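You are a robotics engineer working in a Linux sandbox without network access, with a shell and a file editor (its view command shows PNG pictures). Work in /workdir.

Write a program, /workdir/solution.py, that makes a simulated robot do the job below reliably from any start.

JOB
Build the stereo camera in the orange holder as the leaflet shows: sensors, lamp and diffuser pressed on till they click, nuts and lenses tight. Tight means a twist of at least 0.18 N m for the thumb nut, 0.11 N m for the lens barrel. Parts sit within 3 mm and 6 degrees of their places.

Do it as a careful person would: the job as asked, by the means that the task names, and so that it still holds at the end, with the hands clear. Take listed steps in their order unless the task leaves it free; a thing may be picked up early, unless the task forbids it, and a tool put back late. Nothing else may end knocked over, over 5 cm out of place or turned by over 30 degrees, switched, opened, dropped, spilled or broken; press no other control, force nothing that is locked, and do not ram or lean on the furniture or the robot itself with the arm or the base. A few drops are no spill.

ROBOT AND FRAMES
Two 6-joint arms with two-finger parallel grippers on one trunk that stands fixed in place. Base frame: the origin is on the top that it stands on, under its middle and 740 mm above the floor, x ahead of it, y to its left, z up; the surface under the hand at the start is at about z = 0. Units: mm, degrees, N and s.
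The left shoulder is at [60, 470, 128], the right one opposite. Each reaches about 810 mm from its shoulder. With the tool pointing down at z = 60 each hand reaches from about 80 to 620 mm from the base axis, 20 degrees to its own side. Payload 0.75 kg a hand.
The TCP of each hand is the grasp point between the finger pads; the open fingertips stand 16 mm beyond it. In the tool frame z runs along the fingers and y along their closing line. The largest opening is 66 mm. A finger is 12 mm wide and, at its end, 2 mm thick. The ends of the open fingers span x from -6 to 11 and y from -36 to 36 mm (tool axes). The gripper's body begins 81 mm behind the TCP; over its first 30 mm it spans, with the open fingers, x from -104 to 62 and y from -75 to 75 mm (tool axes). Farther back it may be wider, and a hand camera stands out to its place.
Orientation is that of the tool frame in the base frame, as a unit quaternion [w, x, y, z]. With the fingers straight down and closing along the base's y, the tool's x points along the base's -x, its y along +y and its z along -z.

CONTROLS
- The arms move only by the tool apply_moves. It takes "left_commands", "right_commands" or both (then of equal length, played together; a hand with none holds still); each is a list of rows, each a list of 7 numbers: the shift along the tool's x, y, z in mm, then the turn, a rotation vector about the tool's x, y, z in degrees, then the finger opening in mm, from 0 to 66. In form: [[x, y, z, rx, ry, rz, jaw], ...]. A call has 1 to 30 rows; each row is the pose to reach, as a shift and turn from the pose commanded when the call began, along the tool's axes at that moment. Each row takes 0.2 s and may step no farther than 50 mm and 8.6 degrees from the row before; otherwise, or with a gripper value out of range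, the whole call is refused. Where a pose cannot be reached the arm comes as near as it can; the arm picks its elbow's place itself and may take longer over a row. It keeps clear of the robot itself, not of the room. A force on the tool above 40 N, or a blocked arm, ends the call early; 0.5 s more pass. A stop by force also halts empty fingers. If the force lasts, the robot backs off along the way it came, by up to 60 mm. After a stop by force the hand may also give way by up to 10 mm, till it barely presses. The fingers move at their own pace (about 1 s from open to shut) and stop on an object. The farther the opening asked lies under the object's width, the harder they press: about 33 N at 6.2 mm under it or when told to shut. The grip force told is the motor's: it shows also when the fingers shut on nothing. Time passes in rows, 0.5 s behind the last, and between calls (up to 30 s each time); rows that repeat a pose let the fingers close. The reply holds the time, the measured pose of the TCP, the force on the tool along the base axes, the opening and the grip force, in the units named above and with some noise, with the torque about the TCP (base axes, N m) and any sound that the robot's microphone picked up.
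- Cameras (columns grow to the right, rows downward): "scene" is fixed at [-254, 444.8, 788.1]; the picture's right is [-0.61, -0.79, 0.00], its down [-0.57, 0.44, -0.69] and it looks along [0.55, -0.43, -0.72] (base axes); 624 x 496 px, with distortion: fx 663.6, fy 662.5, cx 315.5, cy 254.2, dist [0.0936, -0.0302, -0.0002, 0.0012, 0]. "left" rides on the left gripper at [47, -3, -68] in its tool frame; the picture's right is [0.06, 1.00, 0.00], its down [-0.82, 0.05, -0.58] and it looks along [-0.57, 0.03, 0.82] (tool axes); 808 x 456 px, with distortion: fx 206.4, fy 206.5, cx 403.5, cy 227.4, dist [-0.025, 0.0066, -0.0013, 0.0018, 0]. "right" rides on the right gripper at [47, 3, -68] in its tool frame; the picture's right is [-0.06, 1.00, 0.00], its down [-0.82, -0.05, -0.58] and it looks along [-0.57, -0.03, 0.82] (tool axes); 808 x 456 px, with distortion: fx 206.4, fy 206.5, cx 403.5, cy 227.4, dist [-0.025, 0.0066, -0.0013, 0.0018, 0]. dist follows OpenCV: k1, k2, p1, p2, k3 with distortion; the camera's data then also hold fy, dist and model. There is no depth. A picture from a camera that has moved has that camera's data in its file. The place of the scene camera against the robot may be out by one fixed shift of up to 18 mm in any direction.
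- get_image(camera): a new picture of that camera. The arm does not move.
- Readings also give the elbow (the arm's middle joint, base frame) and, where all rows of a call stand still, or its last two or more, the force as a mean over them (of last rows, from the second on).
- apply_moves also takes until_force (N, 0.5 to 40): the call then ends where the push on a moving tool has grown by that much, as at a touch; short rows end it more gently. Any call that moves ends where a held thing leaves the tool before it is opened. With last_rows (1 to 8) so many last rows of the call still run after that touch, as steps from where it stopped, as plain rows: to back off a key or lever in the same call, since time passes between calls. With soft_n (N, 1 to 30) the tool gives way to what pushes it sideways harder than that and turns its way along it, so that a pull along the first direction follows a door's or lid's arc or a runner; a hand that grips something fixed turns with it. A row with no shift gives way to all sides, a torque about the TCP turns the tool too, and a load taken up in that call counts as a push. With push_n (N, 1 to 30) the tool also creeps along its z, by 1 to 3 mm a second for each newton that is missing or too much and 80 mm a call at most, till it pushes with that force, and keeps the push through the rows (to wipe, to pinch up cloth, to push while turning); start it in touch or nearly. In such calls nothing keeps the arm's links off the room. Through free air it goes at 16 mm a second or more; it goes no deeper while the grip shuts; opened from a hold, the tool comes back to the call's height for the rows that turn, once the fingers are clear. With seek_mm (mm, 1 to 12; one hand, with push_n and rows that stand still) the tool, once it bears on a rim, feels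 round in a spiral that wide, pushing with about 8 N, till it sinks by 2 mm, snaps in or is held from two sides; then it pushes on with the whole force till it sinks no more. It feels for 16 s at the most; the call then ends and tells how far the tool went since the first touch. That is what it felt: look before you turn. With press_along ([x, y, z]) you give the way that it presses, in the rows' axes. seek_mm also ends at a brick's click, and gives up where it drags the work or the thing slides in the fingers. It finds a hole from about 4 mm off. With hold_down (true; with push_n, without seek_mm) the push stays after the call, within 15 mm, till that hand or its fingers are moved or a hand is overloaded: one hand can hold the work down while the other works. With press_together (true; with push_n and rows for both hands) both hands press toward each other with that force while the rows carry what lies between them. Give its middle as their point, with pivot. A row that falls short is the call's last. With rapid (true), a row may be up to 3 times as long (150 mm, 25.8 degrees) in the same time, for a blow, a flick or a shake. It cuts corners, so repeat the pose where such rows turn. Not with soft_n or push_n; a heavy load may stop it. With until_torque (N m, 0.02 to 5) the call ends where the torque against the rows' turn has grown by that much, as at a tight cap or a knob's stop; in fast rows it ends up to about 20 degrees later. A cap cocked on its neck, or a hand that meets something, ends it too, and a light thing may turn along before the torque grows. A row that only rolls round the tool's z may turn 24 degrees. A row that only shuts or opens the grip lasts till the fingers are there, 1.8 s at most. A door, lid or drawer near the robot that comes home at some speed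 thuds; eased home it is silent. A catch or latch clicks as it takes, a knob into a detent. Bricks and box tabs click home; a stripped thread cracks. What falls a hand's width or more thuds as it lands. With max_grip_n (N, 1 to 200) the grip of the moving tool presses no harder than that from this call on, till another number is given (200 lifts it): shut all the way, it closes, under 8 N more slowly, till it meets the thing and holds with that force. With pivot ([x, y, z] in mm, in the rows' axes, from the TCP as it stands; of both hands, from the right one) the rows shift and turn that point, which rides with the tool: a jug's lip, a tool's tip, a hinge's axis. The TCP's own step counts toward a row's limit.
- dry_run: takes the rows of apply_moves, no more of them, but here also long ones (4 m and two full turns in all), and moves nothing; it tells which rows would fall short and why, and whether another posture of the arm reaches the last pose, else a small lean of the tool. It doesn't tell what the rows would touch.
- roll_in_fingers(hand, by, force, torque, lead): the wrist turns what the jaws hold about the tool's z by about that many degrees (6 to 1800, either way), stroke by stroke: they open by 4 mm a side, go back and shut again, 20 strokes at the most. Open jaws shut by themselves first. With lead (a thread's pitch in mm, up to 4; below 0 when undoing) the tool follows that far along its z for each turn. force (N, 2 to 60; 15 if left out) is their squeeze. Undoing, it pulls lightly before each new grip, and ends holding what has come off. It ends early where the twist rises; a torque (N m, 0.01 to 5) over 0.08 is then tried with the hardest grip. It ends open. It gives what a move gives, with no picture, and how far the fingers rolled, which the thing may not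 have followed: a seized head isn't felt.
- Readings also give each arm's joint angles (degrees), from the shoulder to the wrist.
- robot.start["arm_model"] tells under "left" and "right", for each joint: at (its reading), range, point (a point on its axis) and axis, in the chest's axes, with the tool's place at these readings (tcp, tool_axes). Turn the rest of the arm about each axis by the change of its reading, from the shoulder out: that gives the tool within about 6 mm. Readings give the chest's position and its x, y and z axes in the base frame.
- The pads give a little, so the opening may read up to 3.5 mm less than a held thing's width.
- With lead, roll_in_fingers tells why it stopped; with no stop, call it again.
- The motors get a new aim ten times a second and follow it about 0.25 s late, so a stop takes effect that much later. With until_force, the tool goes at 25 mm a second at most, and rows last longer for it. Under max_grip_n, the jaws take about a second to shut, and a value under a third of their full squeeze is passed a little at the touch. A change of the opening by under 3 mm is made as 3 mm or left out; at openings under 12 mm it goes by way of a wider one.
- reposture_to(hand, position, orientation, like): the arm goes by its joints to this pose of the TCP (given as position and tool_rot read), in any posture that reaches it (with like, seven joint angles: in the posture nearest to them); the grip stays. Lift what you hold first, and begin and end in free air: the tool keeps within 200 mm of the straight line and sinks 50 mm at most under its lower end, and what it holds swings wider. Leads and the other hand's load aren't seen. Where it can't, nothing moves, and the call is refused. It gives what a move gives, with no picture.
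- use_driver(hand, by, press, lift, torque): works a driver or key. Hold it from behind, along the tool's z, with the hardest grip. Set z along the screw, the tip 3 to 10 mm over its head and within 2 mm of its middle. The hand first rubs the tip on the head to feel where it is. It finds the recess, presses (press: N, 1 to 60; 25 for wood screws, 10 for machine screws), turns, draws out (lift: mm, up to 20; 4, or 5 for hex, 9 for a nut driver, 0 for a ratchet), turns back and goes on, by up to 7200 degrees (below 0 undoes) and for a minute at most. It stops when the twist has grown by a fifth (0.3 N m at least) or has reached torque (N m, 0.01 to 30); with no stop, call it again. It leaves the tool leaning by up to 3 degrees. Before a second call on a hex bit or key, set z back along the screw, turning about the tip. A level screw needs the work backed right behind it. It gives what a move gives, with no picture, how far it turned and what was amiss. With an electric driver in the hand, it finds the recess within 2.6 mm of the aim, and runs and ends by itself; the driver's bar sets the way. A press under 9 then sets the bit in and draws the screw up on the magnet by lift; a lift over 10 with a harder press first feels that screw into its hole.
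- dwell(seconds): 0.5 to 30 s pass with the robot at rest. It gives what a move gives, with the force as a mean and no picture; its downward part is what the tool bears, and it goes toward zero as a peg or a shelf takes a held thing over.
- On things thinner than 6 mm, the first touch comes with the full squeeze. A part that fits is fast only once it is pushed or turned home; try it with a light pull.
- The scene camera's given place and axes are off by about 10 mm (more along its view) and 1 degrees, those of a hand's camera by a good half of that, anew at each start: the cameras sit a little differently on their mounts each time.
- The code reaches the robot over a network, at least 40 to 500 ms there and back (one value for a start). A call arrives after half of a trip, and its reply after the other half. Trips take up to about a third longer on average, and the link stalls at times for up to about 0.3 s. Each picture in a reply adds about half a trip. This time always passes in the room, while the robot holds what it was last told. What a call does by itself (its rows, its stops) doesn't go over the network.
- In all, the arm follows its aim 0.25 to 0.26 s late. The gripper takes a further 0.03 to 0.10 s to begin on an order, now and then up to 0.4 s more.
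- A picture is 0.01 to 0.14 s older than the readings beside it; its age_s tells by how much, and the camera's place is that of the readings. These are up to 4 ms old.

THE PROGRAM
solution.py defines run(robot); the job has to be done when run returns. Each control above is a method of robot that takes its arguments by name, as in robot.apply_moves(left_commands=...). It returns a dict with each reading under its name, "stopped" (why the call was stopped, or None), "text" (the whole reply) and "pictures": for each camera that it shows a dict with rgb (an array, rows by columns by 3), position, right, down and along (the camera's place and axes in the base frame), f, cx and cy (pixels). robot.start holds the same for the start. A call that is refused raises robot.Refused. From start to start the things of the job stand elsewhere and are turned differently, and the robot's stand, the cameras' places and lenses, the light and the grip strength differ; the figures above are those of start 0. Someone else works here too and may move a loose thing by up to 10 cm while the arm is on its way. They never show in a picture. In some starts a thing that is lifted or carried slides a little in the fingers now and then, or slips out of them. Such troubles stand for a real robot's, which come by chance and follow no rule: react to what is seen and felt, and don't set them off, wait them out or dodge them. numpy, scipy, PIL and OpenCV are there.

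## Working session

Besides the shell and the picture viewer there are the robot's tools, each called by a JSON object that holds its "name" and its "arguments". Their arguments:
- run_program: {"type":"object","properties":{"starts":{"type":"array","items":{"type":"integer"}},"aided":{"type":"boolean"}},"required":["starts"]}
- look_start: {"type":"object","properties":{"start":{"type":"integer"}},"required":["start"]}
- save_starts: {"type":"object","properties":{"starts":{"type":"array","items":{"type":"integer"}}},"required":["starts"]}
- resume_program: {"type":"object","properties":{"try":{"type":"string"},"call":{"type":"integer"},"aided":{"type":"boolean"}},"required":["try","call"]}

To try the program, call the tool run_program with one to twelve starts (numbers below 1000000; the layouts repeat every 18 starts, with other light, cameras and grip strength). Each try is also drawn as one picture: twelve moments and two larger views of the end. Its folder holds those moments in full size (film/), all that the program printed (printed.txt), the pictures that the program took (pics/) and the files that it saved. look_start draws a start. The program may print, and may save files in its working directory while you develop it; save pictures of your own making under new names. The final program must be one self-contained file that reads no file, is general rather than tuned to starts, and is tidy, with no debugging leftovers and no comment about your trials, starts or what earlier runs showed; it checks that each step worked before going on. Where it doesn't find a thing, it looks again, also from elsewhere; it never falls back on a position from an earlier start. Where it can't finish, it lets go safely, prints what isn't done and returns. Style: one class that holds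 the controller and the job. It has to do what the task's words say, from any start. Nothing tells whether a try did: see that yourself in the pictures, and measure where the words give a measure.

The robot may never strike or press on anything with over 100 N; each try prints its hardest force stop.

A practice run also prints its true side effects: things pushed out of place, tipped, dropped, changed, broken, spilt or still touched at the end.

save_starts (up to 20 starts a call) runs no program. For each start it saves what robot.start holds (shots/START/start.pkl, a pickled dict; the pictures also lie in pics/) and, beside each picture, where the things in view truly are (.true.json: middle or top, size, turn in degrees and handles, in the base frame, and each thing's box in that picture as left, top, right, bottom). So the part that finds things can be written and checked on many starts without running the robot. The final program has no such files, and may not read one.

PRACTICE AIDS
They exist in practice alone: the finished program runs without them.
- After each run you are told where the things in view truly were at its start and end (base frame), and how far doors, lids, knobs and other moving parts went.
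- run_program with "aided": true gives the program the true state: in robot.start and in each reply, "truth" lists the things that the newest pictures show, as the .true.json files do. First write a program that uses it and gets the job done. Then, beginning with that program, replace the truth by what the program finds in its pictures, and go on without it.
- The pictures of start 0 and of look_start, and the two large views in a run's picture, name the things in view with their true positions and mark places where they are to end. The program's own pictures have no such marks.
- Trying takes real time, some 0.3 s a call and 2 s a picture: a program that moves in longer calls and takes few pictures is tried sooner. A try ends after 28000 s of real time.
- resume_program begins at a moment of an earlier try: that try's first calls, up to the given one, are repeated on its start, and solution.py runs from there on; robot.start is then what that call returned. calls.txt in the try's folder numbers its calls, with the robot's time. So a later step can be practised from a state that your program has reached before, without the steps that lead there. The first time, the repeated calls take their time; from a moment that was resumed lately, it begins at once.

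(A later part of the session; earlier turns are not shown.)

```bash
cd /workdir; ls; wc -l src/*; cat src/b_shapes.py
```

```text
__pycache__
build.sh
dev
pics
runs
shots
solution.py
src
start0
v
  210 src/a_geometry.py
  195 src/b_shapes.py
  258 src/c_vision.py
  221 src/d_estimate.py
  170 src/e_motion.py
  166 src/f_find.py
   98 src/g_pick.py
  118 src/h_place.py
  113 src/i_fix.py
  146 src/j_job.py
 1695 total


# ------------------------------------------------------------------------------------------ shapes

# Mixes of red, green, blue and greyness that are high on a surface and low on what lies around it.
ORANGE, BLUE, GREEN = (0.7, -0.2, -0.5, 0), (0, -0.7, 0.7, 0), (-0.25, 0.75, -0.5, 0)
BRASS, RED, SILVER = (0.4, 0.3, -0.58, 0), (0.5, -0.9, 0.2, 0), (0.1, 0, 0, 1)
DARK, WHITE, ANY = (-0.3, -0.4, -0.3, 0), (0.6, 0, 0.4, 0), (0, 0, 0, 0)

Solid = namedtuple("Solid", "middle reach planes starts ends sides colour")
Kind = namedtuple("Kind", "name size period hues solids")


def unlike(colour):
    return tuple(-share for share in colour)


def solid(corners, colour):
    """Convex hull of the corners. Without a colour it only hides what lies behind it."""
    hull = ConvexHull(corners)
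    edges = [(*np.delete(hull.simplices[face], k), face, other)
             for face in range(len(hull.simplices)) for k, other in enumerate(hull.neighbors[face])
             if face < other and hull.equations[face, :3] @ hull.equations[other, :3] < 0.9999]
    edges, middle = np.array(edges), corners.mean(0)
    return Solid(middle, norm(corners - middle, axis=1).max(), np.unique(hull.equations.round(4), axis=0),
                 corners[edges[:, 0]], corners[edges[:, 1]], hull.equations[edges[:, 2:]], colour)


def block(length, width, low, high, colour=None, x=0.0, y=0.0, rounding=0.0):
    signs = np.array(list(itertools.product((-1, 1), repeat=3)), float)
    half = np.array([length, width, high - low]) / 2 - rounding
    ways = np.vstack([np.eye(3), (1 - np.eye(3)) / np.sqrt(2)])
    corners = np.vstack([signs * (half + rounding * way) for way in ways])
    return solid(np.unique(corners, axis=0) + [x, y, (low + high) / 2], colour)


def turned(profile, colour=None, x=0.0, y=0.0):
    """Round solid with the given radii at the given heights."""
    count = 28 if max(profile)[0] > 6 else 14
    angles = np.arange(count) * 2 * np.pi / count
    ring = np.c_[np.cos(angles), np.sin(angles), np.zeros(count)] / np.cos(np.pi / count)
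    return solid(np.vstack([ring * radius + [x, y, z] for radius, z in profile]), colour)


def rod(radius, low, high, colour=None, x=0.0, y=0.0):
    return turned([(radius, low), (radius, high)], colour, x, y)


def disc(radius, z, colour, x=0.0, y=0.0):
    return rod(radius, z, z + 0.01, colour, x, y)


ENDS = (-1, 1)
STUD_X, OPTIC_X = 82.0, 36.0

HOLDER = Kind("holder", (250, 90, 8), 180, ("orange",), [
    block(250, 90, 0, 7.6, ORANGE, rounding=1.2),
    *[block(6, 44, 8, 17, x=99 * a) for a in ENDS],
    *[block(30, 6, 8, 17, x=75 * a, y=31 * b) for a in ENDS for b in ENDS],
    *[rod(4.1, 8, 8.6, unlike(ORANGE), 115.2 * a, 35.1 * b) for a in ENDS for b in ENDS]])
HOUSING = Kind("housing", (190, 54, 12), 180, ("pale", "grey"), [
    block(190, 54, 10, 12, SILVER), block(190, 54, 0, 3),
    *[block(6, 34, 3, 16, ANY, OPTIC_X * a) for a in ENDS], *[rod(5.8, 3, 16, ANY, STUD_X * a) for a in ENDS],
    *[turned([(2.1, 17), (2.1, 46), (1.4, 47)], ANY, STUD_X * a) for a in ENDS]])
BOARD = Kind("board", (180, 44, 2), 180, ("green",), [
    block(180, 44, 0, 1.6, GREEN), block(24, 24, 1.6, 14.6, DARK),
    *[disc(2.9, 1.6, unlike(GREEN), STUD_X * a) for a in ENDS],
    *[block(9.8, 9.8, 1.6, 5.6, WHITE, OPTIC_X * a) for a in ENDS]])
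SENSOR = Kind("sensor", (22, 22, 13), 90, ("red",), [
    block(21.2, 21.2, 0, 13, RED), block(11, 11, 13, 13.01, unlike(RED))])
COVER = Kind("cover", (190, 54, 23), 180, ("blue",), [
    block(190, 54, 0, 23.2, BLUE), rod(3.8, 23.2, 28.8, unlike(BLUE)),
    *[rod(8, 23.2, 28.2, unlike(BLUE), OPTIC_X * a) for a in ENDS],
    *[disc(4.8, 28.2, DARK, OPTIC_X * a) for a in ENDS],
    *[disc(2.7, 23.2, (0, -0.3, -0.7, 0), STUD_X * a) for a in ENDS]])
NUT = Kind("nut", (25, 25, 12), None, ("yellow", "gleaming"), [
    rod(12.2, 0, 11.8, ANY), disc(12.3, 11.8, BRASS), disc(2.8, 11.8, (-0.7, -0.3, 0, 0))])
LENS = Kind("lens", (27, 27, 28), None, ("dark",), [
    rod(13.5, 11.1, 28, DARK), rod(12, 0, 11.1, DARK), disc(9.3, 28, (-0.5, -0.5, 0, 0))])
LAMP = Kind("lamp", (18, 18, 20), None, ("yellow", "gleaming"), [
    rod(8.8, 0, 16, BRASS), turned([(5.3, 16), (5.3, 19), (4.1, 21.3)], (0, 0, 0.3, 0.6))])
DIFFUSER = Kind("diffuser", (18, 18, 16), None, ("white", "pale"), [
    turned([(9.2, 0), (9.2, 9.6), (8.4, 12), (6.9, 14.5), (3.4, 16)], SILVER)])
LEAFLET = Kind("leaflet", (420, 193, 265), 360, ("pale",), [
    solid(np.array([[x, y, z] for x in (-212, 212) for y, z in ((-2, 0), (195, 0), (195, 268))], float), None)])

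# Sharp edges of a finger, with y counted from its pad: start, end, outward way, least opening to see it.
FINGER_EDGES = [((8.97, 2.38, 13.5), (16.37, 19.15, -24.0), (0, 1, 0), 0),
                ((6.5, -0.14, 15.92), (0.51, -0.14, 15.98), (0, -1, 0), 30),
                ((-2.48, 0.14, 13.28), (-24.35, 6.28, -46.56), (0, -1, 0), 15)]
FINGER_HULL = np.array([[8.5, -0.2, 16], [8.5, 1.3, 16], [-1.5, -0.2, 16], [16.5, 19.5, -24], [17, 1, -30],
                        [22, 30, -36], [22, 34, -55], [-26, 6.8, -52], [-30, 8, -66], [-30, 40, -66],
                        [10, 40, -66]])
# A finger's cross-sections: z, least and greatest x, thickness.
FINGER_SECTIONS = [(16, -2, 9, 2), (4, -6, 11, 7), (-9, -11, 14, 13), (-22, -16, 17, 19), (-34, -20, 20, 26), (-50, -26, 22, 33),
                   (-66, -30, 22, 40)]
TIP = 16.0
PAD_X = 3.0

# The robot's mast and the feet of its arms.
FIXTURES = [rod(62, 0, 900), *[rod(108, 0, 60, x=60, y=470 * a) for a in ENDS]]


# The tilts at which a part comes to lie when it falls over.
TIPPINGS = dict(housing=(90, 127), sensor=(90, 180), cover=(90,), nut=(90,), lens=(90, 180), lamp=(90,),
                diffuser=(90, 117, 180))

# What there is to see of a part that has fallen over. The housing mirrors the table, but for its upper wall.
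LYING_SOLIDS = dict(
    housing=[block(190, 0.4, 0, 12, SILVER, y=26.8), block(190, 53.6, 0, 12, y=-0.2), *HOUSING.solids[-2:]],
    nut=[*NUT.solids, rod(12.25, -0.05, 11.85, (0, 0, -1, 0)), disc(2.8, -0.1, (-0.7, -0.3, 0, 0))],
    lens=[*LENS.solids, disc(12.3, 8.1, ANY), disc(12.3, 10, ANY), disc(8.6, -0.05, DARK)],
    diffuser=[*DIFFUSER.solids, disc(5.6, -0.05, DARK)])

# The end of a part (1 the top, -1 the underside, 0 neither) whose middle stands out from the rest, in
# what colour, and by how much at least.
MARKS = dict(sensor=(1, unlike(RED), 35), lens=(1, BLUE, 7), lamp=(1, (0, 0, 1, 0), 20), nut=(0, (0, 0, 1, 0), 20),
             diffuser=(-1, DARK, 15))


def is_long(kind):
    return kind.size[0] > kind.size[1]


def resting(kind, attitude):
    """The pose, turned like the attitude, in which a part touches the table with its middle over the origin."""
    pose = frame(attitude[:3, :3]) @ upright(z=-kind.size[2] / 2)
    return raised(pose, -min(mapped(pose, piece.starts)[:, 2].min() for piece in kind.solids))


def lying(kind, tilt):
    """The pose in which a part rests with its top leaning toward x by the tilt. A long one lies on its long side."""
    return resting(kind, leaning(tilt) @ upright(yaw=90 * (is_long(kind) and tilt > 0)))


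def ground_of(kind, pose):
    """The frame on the table in which a part at the pose is lying."""
    return pose @ inv(lying(kind, tipping_of(pose)))


def tipping_of(pose):
    """The tilt of a part that has fallen over, and 0 for one that stands."""
    return tilt_of(pose) if tilt_of(pose) > 45 else 0.0


def visible_solids(kind, pose):
    return LYING_SOLIDS.get(kind.name, kind.solids) if tipping_of(pose) else kind.solids


def hand_points(opening):
    """Points spread over the outside of the fingers and the gripper's body, in the tool's frame."""
    fingers = [[x, side * (opening / 2 + y), z] for z, back, front, thickness in FINGER_SECTIONS
               for x in (back, front) for y in (1, thickness) for side in ENDS]
    face = [[x, y, -81] for x in np.linspace(-104, 62, 9) for y in np.linspace(-75, 75, 8)]
    camera = [[x, y, -55] for x in (50, 70) for y in (-20, 0, 20)]
    return np.array(fingers + face + camera + [[x, y, -125] for x, y, _ in face if x in (-104, 62) or abs(y) == 75])


def outline(piece, pose):
    """Points on a solid's outline and the outward normals there, for its pose in the camera's frame."""
    eye = inv(pose)[:, 3]
    front = piece.sides @ eye > 0
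    rim = front[:, 0] != front[:, 1]
    starts, spans = piece.starts[rim], (piece.ends - piece.starts)[rim]
    normals = np.cross(spans, starts - eye[:3])
    normals *= np.sign(((starts - piece.middle) * normals).sum(1))[:, None]
    counts = np.clip(norm(spans, axis=1) // 2.5, 1, 40).astype(int)
    edge = np.repeat(np.arange(len(counts)), counts)
    share = (np.arange(len(edge)) - (np.cumsum(counts) - counts)[edge] + 0.5) / counts[edge]
    return mapped(pose, starts[edge] + spans[edge] * share[:, None]), normals[edge] @ pose[:3, :3].T


def hidden_by(piece, pose, points):
    """Which of the points, given in the camera's frame, lie in or behind the solid."""
    middle = mapped(pose, piece.middle)
    near = norm(np.cross(points, middle), axis=1) < piece.reach * norm(points, axis=1)
    normals = piece.planes[:, :3] @ pose[:3, :3].T
    room = normals @ pose[:3, 3] - piece.planes[:, 3] - 0.15
    rate = points[near] @ normals.T + 1e-12
    enter = np.where(rate < 0, room / rate, 0).max(1)
    leave = np.where(rate > 0, room / rate, 1).min(1)
    near[near] = np.maximum(enter, 0) < np.minimum(leave, 1)
    return near


def finger_outline(width, mount):
    """Points on the fingers' edges and the outward normals there, in the camera's frame."""
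    points, normals = [], []
    for (start, end, outward, least), side in itertools.product(FINGER_EDGES, ENDS):
        if width >= least:
            line = (np.linspace(start, end, 14) + [0, width / 2, 0]) * [1, side, 1]
            normal = np.cross(line[-1] - line[0], line[0] - mount[:3, 3])
            points.append(line)
            normals.append(np.tile(normal * np.sign(normal[1] * outward[1] * side), (len(line), 1)))
    return mapped(inv(mount), np.vstack(points)), np.vstack(normals) @ mount[:3, :3]
```

```bash
cd /workdir; cat src/a_geometry.py src/c_vision.py
```

```text
"""Builds the stereo camera in the orange holder, in the order of the leaflet.

Units are mm, degrees, N and s. Poses are 4 x 4 matrices; a part's frame lies in the middle of its
underside, with x along its length.
"""
import itertools
from collections import namedtuple
from types import SimpleNamespace

import cv2
import numpy as np
from numpy.linalg import inv, norm
from scipy.linalg import block_diag
from scipy.spatial import ConvexHull
from scipy.spatial.transform import Rotation

RAD = np.pi / 180
HANDS = ("left", "right")


# ---------------------------------------------------------------------------------------- geometry

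def turn(vector):
    """Rotation matrix of a rotation vector."""
    return cv2.Rodrigues(np.array(vector, float) * RAD)[0]


def turn_vector(rotation):
    return Rotation.from_matrix(rotation).as_rotvec(degrees=True)


def frame(rotation=np.eye(3), place=(0, 0, 0)):
    pose = np.eye(4)
    pose[:3, :3], pose[:3, 3] = rotation, place
    return pose


def as_pose(six):
    """Pose of a shift followed by a rotation vector."""
    return frame(turn(six[3:]), six[:3])


def as_six(pose):
    return np.r_[pose[:3, 3], turn_vector(pose[:3, :3])]


def upright(x=0.0, y=0.0, z=0.0, yaw=0.0):
    return as_pose([x, y, z, 0, 0, yaw])


def leaning(angle):
    """The turn that leans what is upright toward x."""
    return as_pose([0, 0, 0, 0, angle, 0])


def pointing_down(x=0.0, y=0.0, z=0.0, yaw=0.0):
    """Tool pose with the fingers down and the camera looking along the yaw."""
    return upright(x, y, z, yaw) @ np.diag([-1.0, 1, -1, 1])


def raised(pose, height):
    return upright(z=height) @ pose


def mapped(pose, points):
    return points @ pose[:3, :3].T + pose[:3, 3]


def pose_gap(goal, pose):
    """Shift and turn from the pose to the goal, along the outer frame's axes."""
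    return np.r_[goal[:3, 3] - pose[:3, 3], turn_vector(goal[:3, :3] @ pose[:3, :3].T)]


def between(first, second, share):
    gap = pose_gap(second, first) * share
    return frame(turn(gap[3:]) @ first[:3, :3], first[:3, 3] + gap[:3])


def yaw_of(pose):
    return np.arctan2(-pose[0, 1], pose[1, 1]) / RAD


def bearing(vector):
    return np.arctan2(vector[1], vector[0]) / RAD


def tilt_of(pose):
    return np.arccos(np.clip(pose[2, 2], -1, 1)) / RAD


def wrapped(angle, period=360.0):
    return (angle + period / 2) % period - period / 2


def nearest_rotation(matrix):
    left, _, right = np.linalg.svd(matrix)
    return left @ right


# -------------------------------------------------------------------------------------- kinematics

LEAST_BEND = 21

Chain = namedtuple("Chain", "used axes points zero limits tool")


def make_chain(model, chest):
    """The six moving joints of an arm model, in the base frame."""
    used = [j for j, (low, high) in enumerate(model["range"]) if high > low]
    axes = np.array(model["axis"], float)[used]
    tool = frame(nearest_rotation(np.array(model["tool_axes"]).T), np.array(model["tcp"]) + chest)
    return Chain(used, axes / norm(axes, axis=1)[:, None], np.array(model["point"])[used] + chest,
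                 np.array(model["at"])[used], np.array(model["range"])[used], tool)


def forward(chain, joints):
    """Tool pose, and how it shifts and turns with each joint."""
    pose, axes, points = np.eye(4), [], []
    for axis, point, angle in zip(chain.axes, chain.points, joints - chain.zero):
        axes.append(pose[:3, :3] @ axis)
        points.append(mapped(pose, point))
        rotation = turn(axis * angle)
        pose = pose @ frame(rotation, point - rotation @ point)
    pose = pose @ chain.tool
    return pose, np.hstack([np.cross(axes, pose[:3, 3] - points) * RAD, axes]).T


def inverse(chain, goal, joints):
    """Joint angles near the given ones that reach the goal, or None."""
    joints = np.array(joints, float)
    for _ in range(25):
        pose, jacobian = forward(chain, joints)
        gap = pose_gap(goal, pose)
        if np.abs(gap).max() < 2e-3:
            return joints
        step = np.linalg.solve(jacobian.T @ jacobian + 1e-4 * np.eye(6), jacobian.T @ gap)
        joints += step * min(1, 25 / np.abs(step).max())
        joints[2] = max(joints[2], 15)
    return None


def reach(chain, goal):
    """Joint angles within the limits that reach the goal with elbow and wrist bent, or None."""
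    foot, joints = chain.points[0], chain.zero.copy()
    swing = wrapped(bearing(goal[:3, 3] - foot) - bearing(chain.tool[:3, 3] - foot))
    joints[0] += swing * chain.axes[0, 2]
    joints[5] = wrapped(joints[5] + (yaw_of(goal) - yaw_of(chain.tool) - swing) * chain.axes[5, 2])
    joints = inverse(chain, goal, joints)
    if joints is None or min(joints[2], joints[4]) < LEAST_BEND:
        return None
    return joints if np.all((joints > chain.limits[:, 0] + 6) & (joints < chain.limits[:, 1] - 6)) else None


def radius_of(chain, pose):
    return norm((pose[:3, 3] - chain.points[0])[:2])


def shoulder_room(chain, joints):
    """How far the gripper's flanks and the wrist are from meeting the arm's own shoulder."""
    pose = forward(chain, joints)[0]
    flanks = mapped(pose, np.array([[0, 33, -60], [0, -33, -60], [-10, 0, -230]]))
    return norm((flanks - chain.points[0])[:, :2], axis=1).min() - (163 if pose[2, 3] < 110 else 90)


def droop(chain, joints):
    """How far the arm's weight turns each joint beyond its command."""
    return np.array([0, 0.0034 * (radius_of(chain, forward(chain, joints)[0]) - 65), 0.35, 0, 0, 0])


def stickiness(chain, joints):
    """How far each joint trails its command for friction."""
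    return np.array([0.14, 0.2 + 0.002 * radius_of(chain, forward(chain, joints)[0]), 0.44, 0.25, 0.25, 0.25])


def read_joints(chain, reply, hand):
    """Joint angles that agree best with both the read angles and the read pose of the tool."""
    joints = np.array(reply[hand + "_joint angles"], float)[chain.used]
    w, x, y, z = reply[hand + "_tool_rot"]
    pose, jacobian = forward(chain, joints)
    gap = pose_gap(frame(Rotation.from_quat([x, y, z, w]).as_matrix(), reply[hand + "_position"]), pose)
    weighted = jacobian.T * [0.3, 0.3, 0.3, 1, 1, 1]
    return joints + np.linalg.solve(weighted @ jacobian + np.eye(6), weighted @ gap)


def joint_path(chain, corners):
    """Joint angles for each row of a way through the corners, slow near each of them."""
    path = []
    for start, end in zip(corners, corners[1:]):
        shift = norm(pose_gap(forward(chain, end)[0], forward(chain, start)[0])[:3])
        roll = abs(end[5] - start[5]) + abs(end[0] - start[0])
        if max(shift, roll) > 1:
            count = int(max(shift / 30, roll / 6.5)) + 2
            shares = np.arange(1, count + 1) / count
            path += [start + (end - start) * (share - np.sin(2 * np.pi * share) / 20) for share in shares]
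    return path or [corners[-1]]


def in_rows(start, aims):
    """The commanded poses, with more between them where a step would be too long for one row."""
    rows = []
    for last, aim in zip([start, *aims], aims):
        gap = pose_gap(aim, last)
        count = int(max(norm(gap[:3]) / 48, norm(gap[3:]) / 8.3)) + 1
        rows += [between(last, aim, k / count) for k in range(1, count + 1)]
    return rows


def clearance(obstacles, points):
    """A lower bound on the distance from the points to convex obstacles, each given by its face planes."""
    return min((points @ planes[:, :3].T + planes[:, 3]).max(1).min() for planes in obstacles)


# ---------------------------------------------------------------------------------------- pictures

TABLE_COLOUR = np.array([130, 170, 168], np.float32)
MAP_LEVEL, MAP_HALF = 6.0, 400

View = namedtuple("View", "rgb focal centre distortion covered")
Chart = namedtuple("Chart", "corner eye seen rgb classes")
Sighting = namedtuple("Sighting", "score seen pose")


def camera_pose(picture):
    axes = np.column_stack([picture["right"], picture["down"], picture["along"]])
    return frame(nearest_rotation(axes), picture["position"])


def colour_gains(picture):
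    """Gains that undo a camera's brightness and colour cast, judged by the table."""
    hue, saturation, value = cv2.split(cv2.cvtColor(picture["rgb"].astype(np.float32) / 255, cv2.COLOR_RGB2HSV))
    table = (hue > 145) & (hue < 202) & (saturation > 0.13) & (saturation < 0.45) & (value > 0.25)
    if table.sum() < 2000:
        return np.ones(3, np.float32)
    return TABLE_COLOUR / np.median(picture["rgb"][table], axis=0).astype(np.float32)


def make_view(picture, gains, mount, width):
    rgb = cv2.GaussianBlur(picture["rgb"].astype(np.float32) * gains, (0, 0), 0.6)
    focal = np.array([picture["f"], picture.get("fy", picture["f"])])
    centre = np.array([picture["cx"], picture["cy"]])
    covered = np.zeros(rgb.shape[:2], np.uint8)
    for side in ENDS:
        finger = mapped(inv(mount), (FINGER_HULL + [0, width / 2, 0]) * [1, side, 1])
        pixels = finger[:, :2] / np.maximum(finger[:, 2:], 3) * focal + centre
        cv2.fillConvexPoly(covered, cv2.convexHull(pixels.round().astype(np.int32)), 1)
    covered[[0, -1]] = covered[:, [0, -1]] = 1
    return View(rgb, focal, centre, np.array(picture.get("dist", np.zeros(5)), float),
                cv2.dilate(covered, np.ones((7, 7), np.uint8)))


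def project(view, points):
    x, y = np.moveaxis(np.clip(points[..., :2] / np.maximum(points[..., 2:], 1e-3), -3, 3), -1, 0)
    k1, k2, p1, p2, k3 = view.distortion
    square = x * x + y * y
    swell = 1 + square * (k1 + square * (k2 + square * k3))
    return np.stack([x * swell + 2 * p1 * x * y + p2 * (square + 2 * x * x),
                     y * swell + 2 * p2 * x * y + p1 * (square + 2 * y * y)], -1) * view.focal + view.centre


def sample(image, pixels, method=cv2.INTER_CUBIC):
    return cv2.remap(image, pixels.astype(np.float32), None, method, borderMode=cv2.BORDER_REPLICATE)


def in_sight(view, pixels):
    columns, rows = np.moveaxis(np.clip(pixels.round(), 0, np.array(view.covered.shape[::-1]) - 1).astype(int), -1, 0)
    return view.covered[rows, columns] == 0


def edge_slopes(view, points, normals):
    """Pixels that an outline goes outward for each millimetre that a point moves in the camera's frame."""
    return normals / norm(normals[:, :2], axis=1, keepdims=True) * view.focal[0] / points[:, 2:]


def find_edges(view, points, normals, colours, reach):
    """Searches across an outline for the edge that shows it; gives its distance in pixels and its contrast."""
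    across = normals[:, :2] / norm(normals[:, :2], axis=1, keepdims=True)
    span = np.ceil(np.max(reach)) + 1.5
    steps = np.arange(-span, span + 0.1, 0.5)
    lines = sample(view.rgb, project(view, points)[:, None] + across[:, None] * steps[:, None])
    lines = np.dstack([lines, -150 * np.ptp(lines, axis=2) / (np.abs(lines).max(2) + 20)])
    falls = lines[:, :-2] - lines[:, 2:]
    falls = np.where(colours.any(1)[:, None], (falls * colours[:, None]).sum(2), norm(falls[..., :3], axis=2) / 1.7)
    before, at, after, steps = falls[:, :-2], falls[:, 1:-1], falls[:, 2:], steps[2:-2]
    off = np.abs(steps) / np.reshape(reach, (-1, 1))
    merit = np.where((at >= before) & (at > after) & (off <= 1.1), at, 0) * np.exp(-0.7 * off ** 2)
    best = np.arange(len(points)), merit.argmax(1)
    bend = np.minimum(before[best] - 2 * at[best] + after[best], -1e-6)
    distance = steps[best[1]] + np.clip(0.25 * (before[best] - after[best]) / bend, -0.5, 0.5)
    return distance, np.where(merit[best] > 0, at[best], 0)


def edge_rates(points, slopes):
    """Pixels that an outline moves for each shift and turn about the frame's origin."""
    return np.hstack([slopes, np.cross(points, slopes) * RAD])


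def trust(misfit, scale):
    return 1 / (1 + 0.5 * (misfit / scale) ** 2) ** 2 / scale ** 2


def fit_mount(shots, given):
    """The camera's true pose on the hand, from the fingers' edges in views with the given openings."""
    def contrast(shift):
        total = 0
        for darkness, view, points, across in coarse:
            pixels = project(view, points[None] - shift[:, None])
            total += (sample(darkness, pixels - 3 * across) - sample(darkness, pixels + 3 * across)).mean(1)
        return total

    coarse = []
    for view, width in shots:
        points, normals = finger_outline(width, given)
        darkness = cv2.GaussianBlur(np.clip((110 - view.rgb.max(2)) / 40, 0, 1), (0, 0), 1.5)
        coarse.append((darkness, view, points, normals[:, :2] / norm(normals[:, :2], axis=1, keepdims=True)))
    shifts = np.mgrid[-12:12.1:1.5, -12:12.1:1.5, -27:27.1:3].reshape(3, -1).T
    error = np.r_[shifts[contrast(shifts).argmax()], 0, 0, 0]
    firmness = np.diag(1 / np.array([8, 8, 15, 0.6, 0.6, 0.6]) ** 2)
    for reach in (10, 8, 6, 4, 3, 2, 2):
        matrix, pull = firmness.copy(), -firmness @ error
        for view, width in shots:
            points, normals = finger_outline(width, given @ as_pose(error))
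            distance, strength = find_edges(view, points, normals, np.tile(DARK, (len(points), 1)), reach)
            rates = -edge_rates(points, edge_slopes(view, points, normals))
            weight = trust(distance, max(0.4, reach / 3)) * (strength > 10)
            matrix += rates.T @ (rates * weight[:, None])
            pull += rates.T @ (weight * distance)
        error += np.linalg.solve(matrix, pull)
    return given @ as_pose(error)


def colour_classes(rgb):
    hue, saturation, value = cv2.split(cv2.cvtColor(np.maximum(rgb, 0) / 255, cv2.COLOR_RGB2HSV))

    def band(low, high, least):
        return ((hue - low) % 360 < high - low) & (saturation > least) & (value > 0.16)

    table = band(152, 198, 0.13) & (saturation < 0.5) & (value > 0.22)
    grey = ~table & (saturation < 0.17)
    yellow = band(34, 75, 0.22)
    return dict(table=table, red=band(-20, 13, 0.35), orange=band(13, 34, 0.35), yellow=yellow,
                gleaming=yellow | (grey | band(20, 90, 0.1)) & (value > 0.78),
                green=band(75, 150, 0.16), blue=band(203, 240, 0.35) & (value > 0.25),
                dark=~table & (value < 0.4) | (grey | band(200, 260, 0.1)) & (value < 0.62),
                grey=grey & (value > 0.15), pale=grey & (value > 0.42), white=grey & (value > 0.62))


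def chart_of(view, camera):
    """The view's colours laid out on the table, with one cell for each millimetre."""
    eye = camera[:3, 3]
    half = int(min(MAP_HALF, 1.5 * eye[2]))
    offsets = np.mgrid[-half:half + 1, -half:half + 1].T.astype(np.float32)
    points = np.dstack([offsets, np.full(offsets.shape[:2], MAP_LEVEL - eye[2])]) @ camera[:3, :3]
    pixels = project(view, points)
    seen = in_sight(view, pixels) & (points[..., 2] > 20) & (norm(offsets, axis=2) < half)
    rgb = sample(view.rgb, pixels, cv2.INTER_LINEAR)
    return Chart(eye[:2] - half, eye, seen, rgb, {hue: cells & seen for hue, cells in colour_classes(rgb).items()})


def on_chart(chart, points):
    rays = points - chart.eye
    return chart.eye[:2] + rays[:, :2] * (MAP_LEVEL - chart.eye[2]) / rays[:, 2:] - chart.corner


def shadow(chart, kind, pose):
    """Outline of a thing's main body on a chart."""
    body = visible_solids(kind, pose)[:2 if kind is LENS or kind is HOUSING and not tipping_of(pose) else 1]
    corners = np.vstack([ends for piece in body for ends in (piece.starts, piece.ends)])
    return cv2.convexHull(on_chart(chart, mapped(pose, corners)).astype(np.float32))[:, 0]


def centroid(polygon):
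    moments = cv2.moments(polygon)
    return np.array([moments["m10"], moments["m01"]]) / moments["m00"]


def mark_agrees(chart, kind, pose, body):
    """Whether the end that a part turns to the camera looks as it should beside the colour of its body."""
    marked, colour, least = MARKS[kind.name]
    eye = mapped(inv(pose), chart.eye)
    end = np.sign(eye[2])
    middle = on_chart(chart, mapped(pose, np.array([[0, 0, kind.size[2] * (end > 0)]])))[0]
    contrast = np.median((cv2.getRectSubPix(chart.rgb, (4, 4), tuple(middle)) - body) @ colour[:3])
    return abs(eye[2]) < 0.4 * norm(eye) or (contrast > least) == (end == marked)


def match(chart, kind, pose, patch, marked):
    """How well a thing at the pose, with the table around it, explains a patch of its colour."""
    corners = shadow(chart, kind, pose).round().astype(np.int32)
    both = np.vstack([corners, patch])
    low, high = np.maximum(both.min(0) - 10, 0), both.max(0) + 11
    window = np.s_[low[1]:high[1], low[0]:high[0]]
    seen = chart.seen[window]
    expected, shown = (cv2.fillPoly(np.zeros(seen.shape, np.uint8), [polygon - low], 1) for polygon in (corners, patch))
    around = (cv2.dilate(expected, np.ones((17, 17))) > cv2.dilate(expected, np.ones((7, 7)))) & seen
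    overlap = (expected & shown & seen).sum() / max(((expected | shown) & seen).sum(), 1)
    clear = chart.classes["table"][window][around].sum() / max(around.sum(), 1)
    share = min((expected & seen).sum() / cv2.contourArea(corners), 1)
    score = overlap * min(0.25 + clear, 1) * min(share / (0.6 if is_long(kind) else 0.9), 1)
    if marked and not mark_agrees(chart, kind, pose, np.median(chart.rgb[window][shown > 0], axis=0)):
        score *= 0.7
    return Sighting(score * (0.93 if tipping_of(pose) else 1), share, pose)


def is_bare(chart, kind, pose):
    """Whether the chart shows nothing but table where a thing should stand."""
    corners = shadow(chart, kind, pose).round().astype(np.int32)
    expected = cv2.fillPoly(np.zeros(chart.seen.shape, np.uint8), [corners], 1) > 0
    return (expected & chart.classes["table"]).sum() > 0.8 * cv2.contourArea(corners)


def patches(chart, kind):
    """Convex outlines of the patches that have a thing's colour and roughly its size."""
    for hue, least in itertools.product(kind.hues, (11, 5) if kind is HOUSING else (3,)):
        cells = cv2.morphologyEx(chart.classes[hue].astype(np.uint8), cv2.MORPH_CLOSE, np.ones((3, 3)))
        cells = cv2.morphologyEx(cells, cv2.MORPH_OPEN, np.ones((least, least)))
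        for contour in cv2.findContours(cells, cv2.RETR_LIST, cv2.CHAIN_APPROX_SIMPLE)[0]:
            patch = cv2.convexHull(contour)[:, 0]
            if (0.15 if is_long(kind) else 0.3) < cv2.contourArea(patch) / np.prod(kind.size[:2]) < 3:
                yield patch


def sightings(chart, kind, upset=False):
    """Poses in which the chart shows a thing of this kind on the table, the best first.

    The thing is taken to stand, unless it may have been upset.
    """
    tilts, found = TIPPINGS.get(kind.name, ()) if upset else (), []
    marked = kind.name in MARKS and (upset or "yellow" in kind.hues)
    yaws = (90, 270) if is_long(kind) else range(0, 360, 30 if kind.period else 15)
    for patch in patches(chart, kind):
        middle, sides, angle = cv2.minAreaRect(patch)
        middle = np.array(middle) if is_long(kind) else centroid(patch)
        start = upright(*(middle + chart.corner), 0, angle + 90 * (sides[1] > sides[0]))
        poses = [start, *(start @ upright(yaw=yaw) @ lying(kind, tilt) for tilt in tilts for yaw in (yaws if tilt < 180 else [0]))]
        for pose in poses + poses:
            pose[:2, 3] += middle - centroid(shadow(chart, kind, pose))
        slack = max(kind.size[0] - max(sides), 0) / 2
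        poses += [pose @ upright(slack * end) for pose in poses for end in ENDS if is_long(kind)]
        found += [match(chart, kind, pose, patch, marked) for pose in poses]
    return sorted((sighting for sighting in found if sighting.score > 0.5), key=lambda sighting: -sighting.score)


def table_bounds(charts):
    """Least and greatest x and y of the table, as far as the charts show it."""
    inner = [cv2.erode(chart.classes["table"].astype(np.uint8), np.ones((21, 21))) for chart in charts]
    spots = np.vstack([[0, 0], *(np.argwhere(cells.T) + chart.corner for cells, chart in zip(inner, charts))])
    return spots.min(0) - 10, spots.max(0) + 10


def find_leaflet(charts):
    """Pose of the leaflet's lower edge, with y toward its back: a pale strip that ends on the table."""
    step, corner = 4.0, np.array([200.0, -600.0])
    grid = np.mgrid[:170, :300].T * step + corner
    pale, table = (sum(cv2.remap(chart.classes[hue].astype(np.float32), (grid - chart.corner).astype(np.float32),
                                 None, cv2.INTER_NEAREST) for chart in charts) for hue in ("pale", "table"))
    paleness = ((pale - table) / (pale + table + 0.2)).astype(np.float32)
    best = (0.0, None)
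    for yaw in range(-135, -44, 2):
        x, y = np.moveaxis((np.mgrid[-64:65, -64:65].T * step) @ turn([0, 0, yaw])[:2, :2], -1, 0)
        beyond, line = np.abs(x) - LEAFLET.size[0] / 2, (y > 1) & (y < 13)
        zones = [(line & (beyond < 0), 1), (line & (beyond < 0) & (beyond > -25), 1),
                 ((y < -1) & (y > -16) & (beyond < 0), -1), (line & (beyond > 4) & (beyond < 35), -1)]
        merit = np.prod([0.5 + 0.5 * sign * cv2.filter2D(paleness, -1, (zone / zone.sum()).astype(np.float32),
                                                         borderType=cv2.BORDER_CONSTANT) for zone, sign in zones], 0)
        spot = np.unravel_index(merit.argmax(), merit.shape)
        if merit[spot] > best[0]:
            best = merit[spot], upright(*grid[spot], 0, yaw)
    return Sighting(best[0], 1.0, best[1])
```

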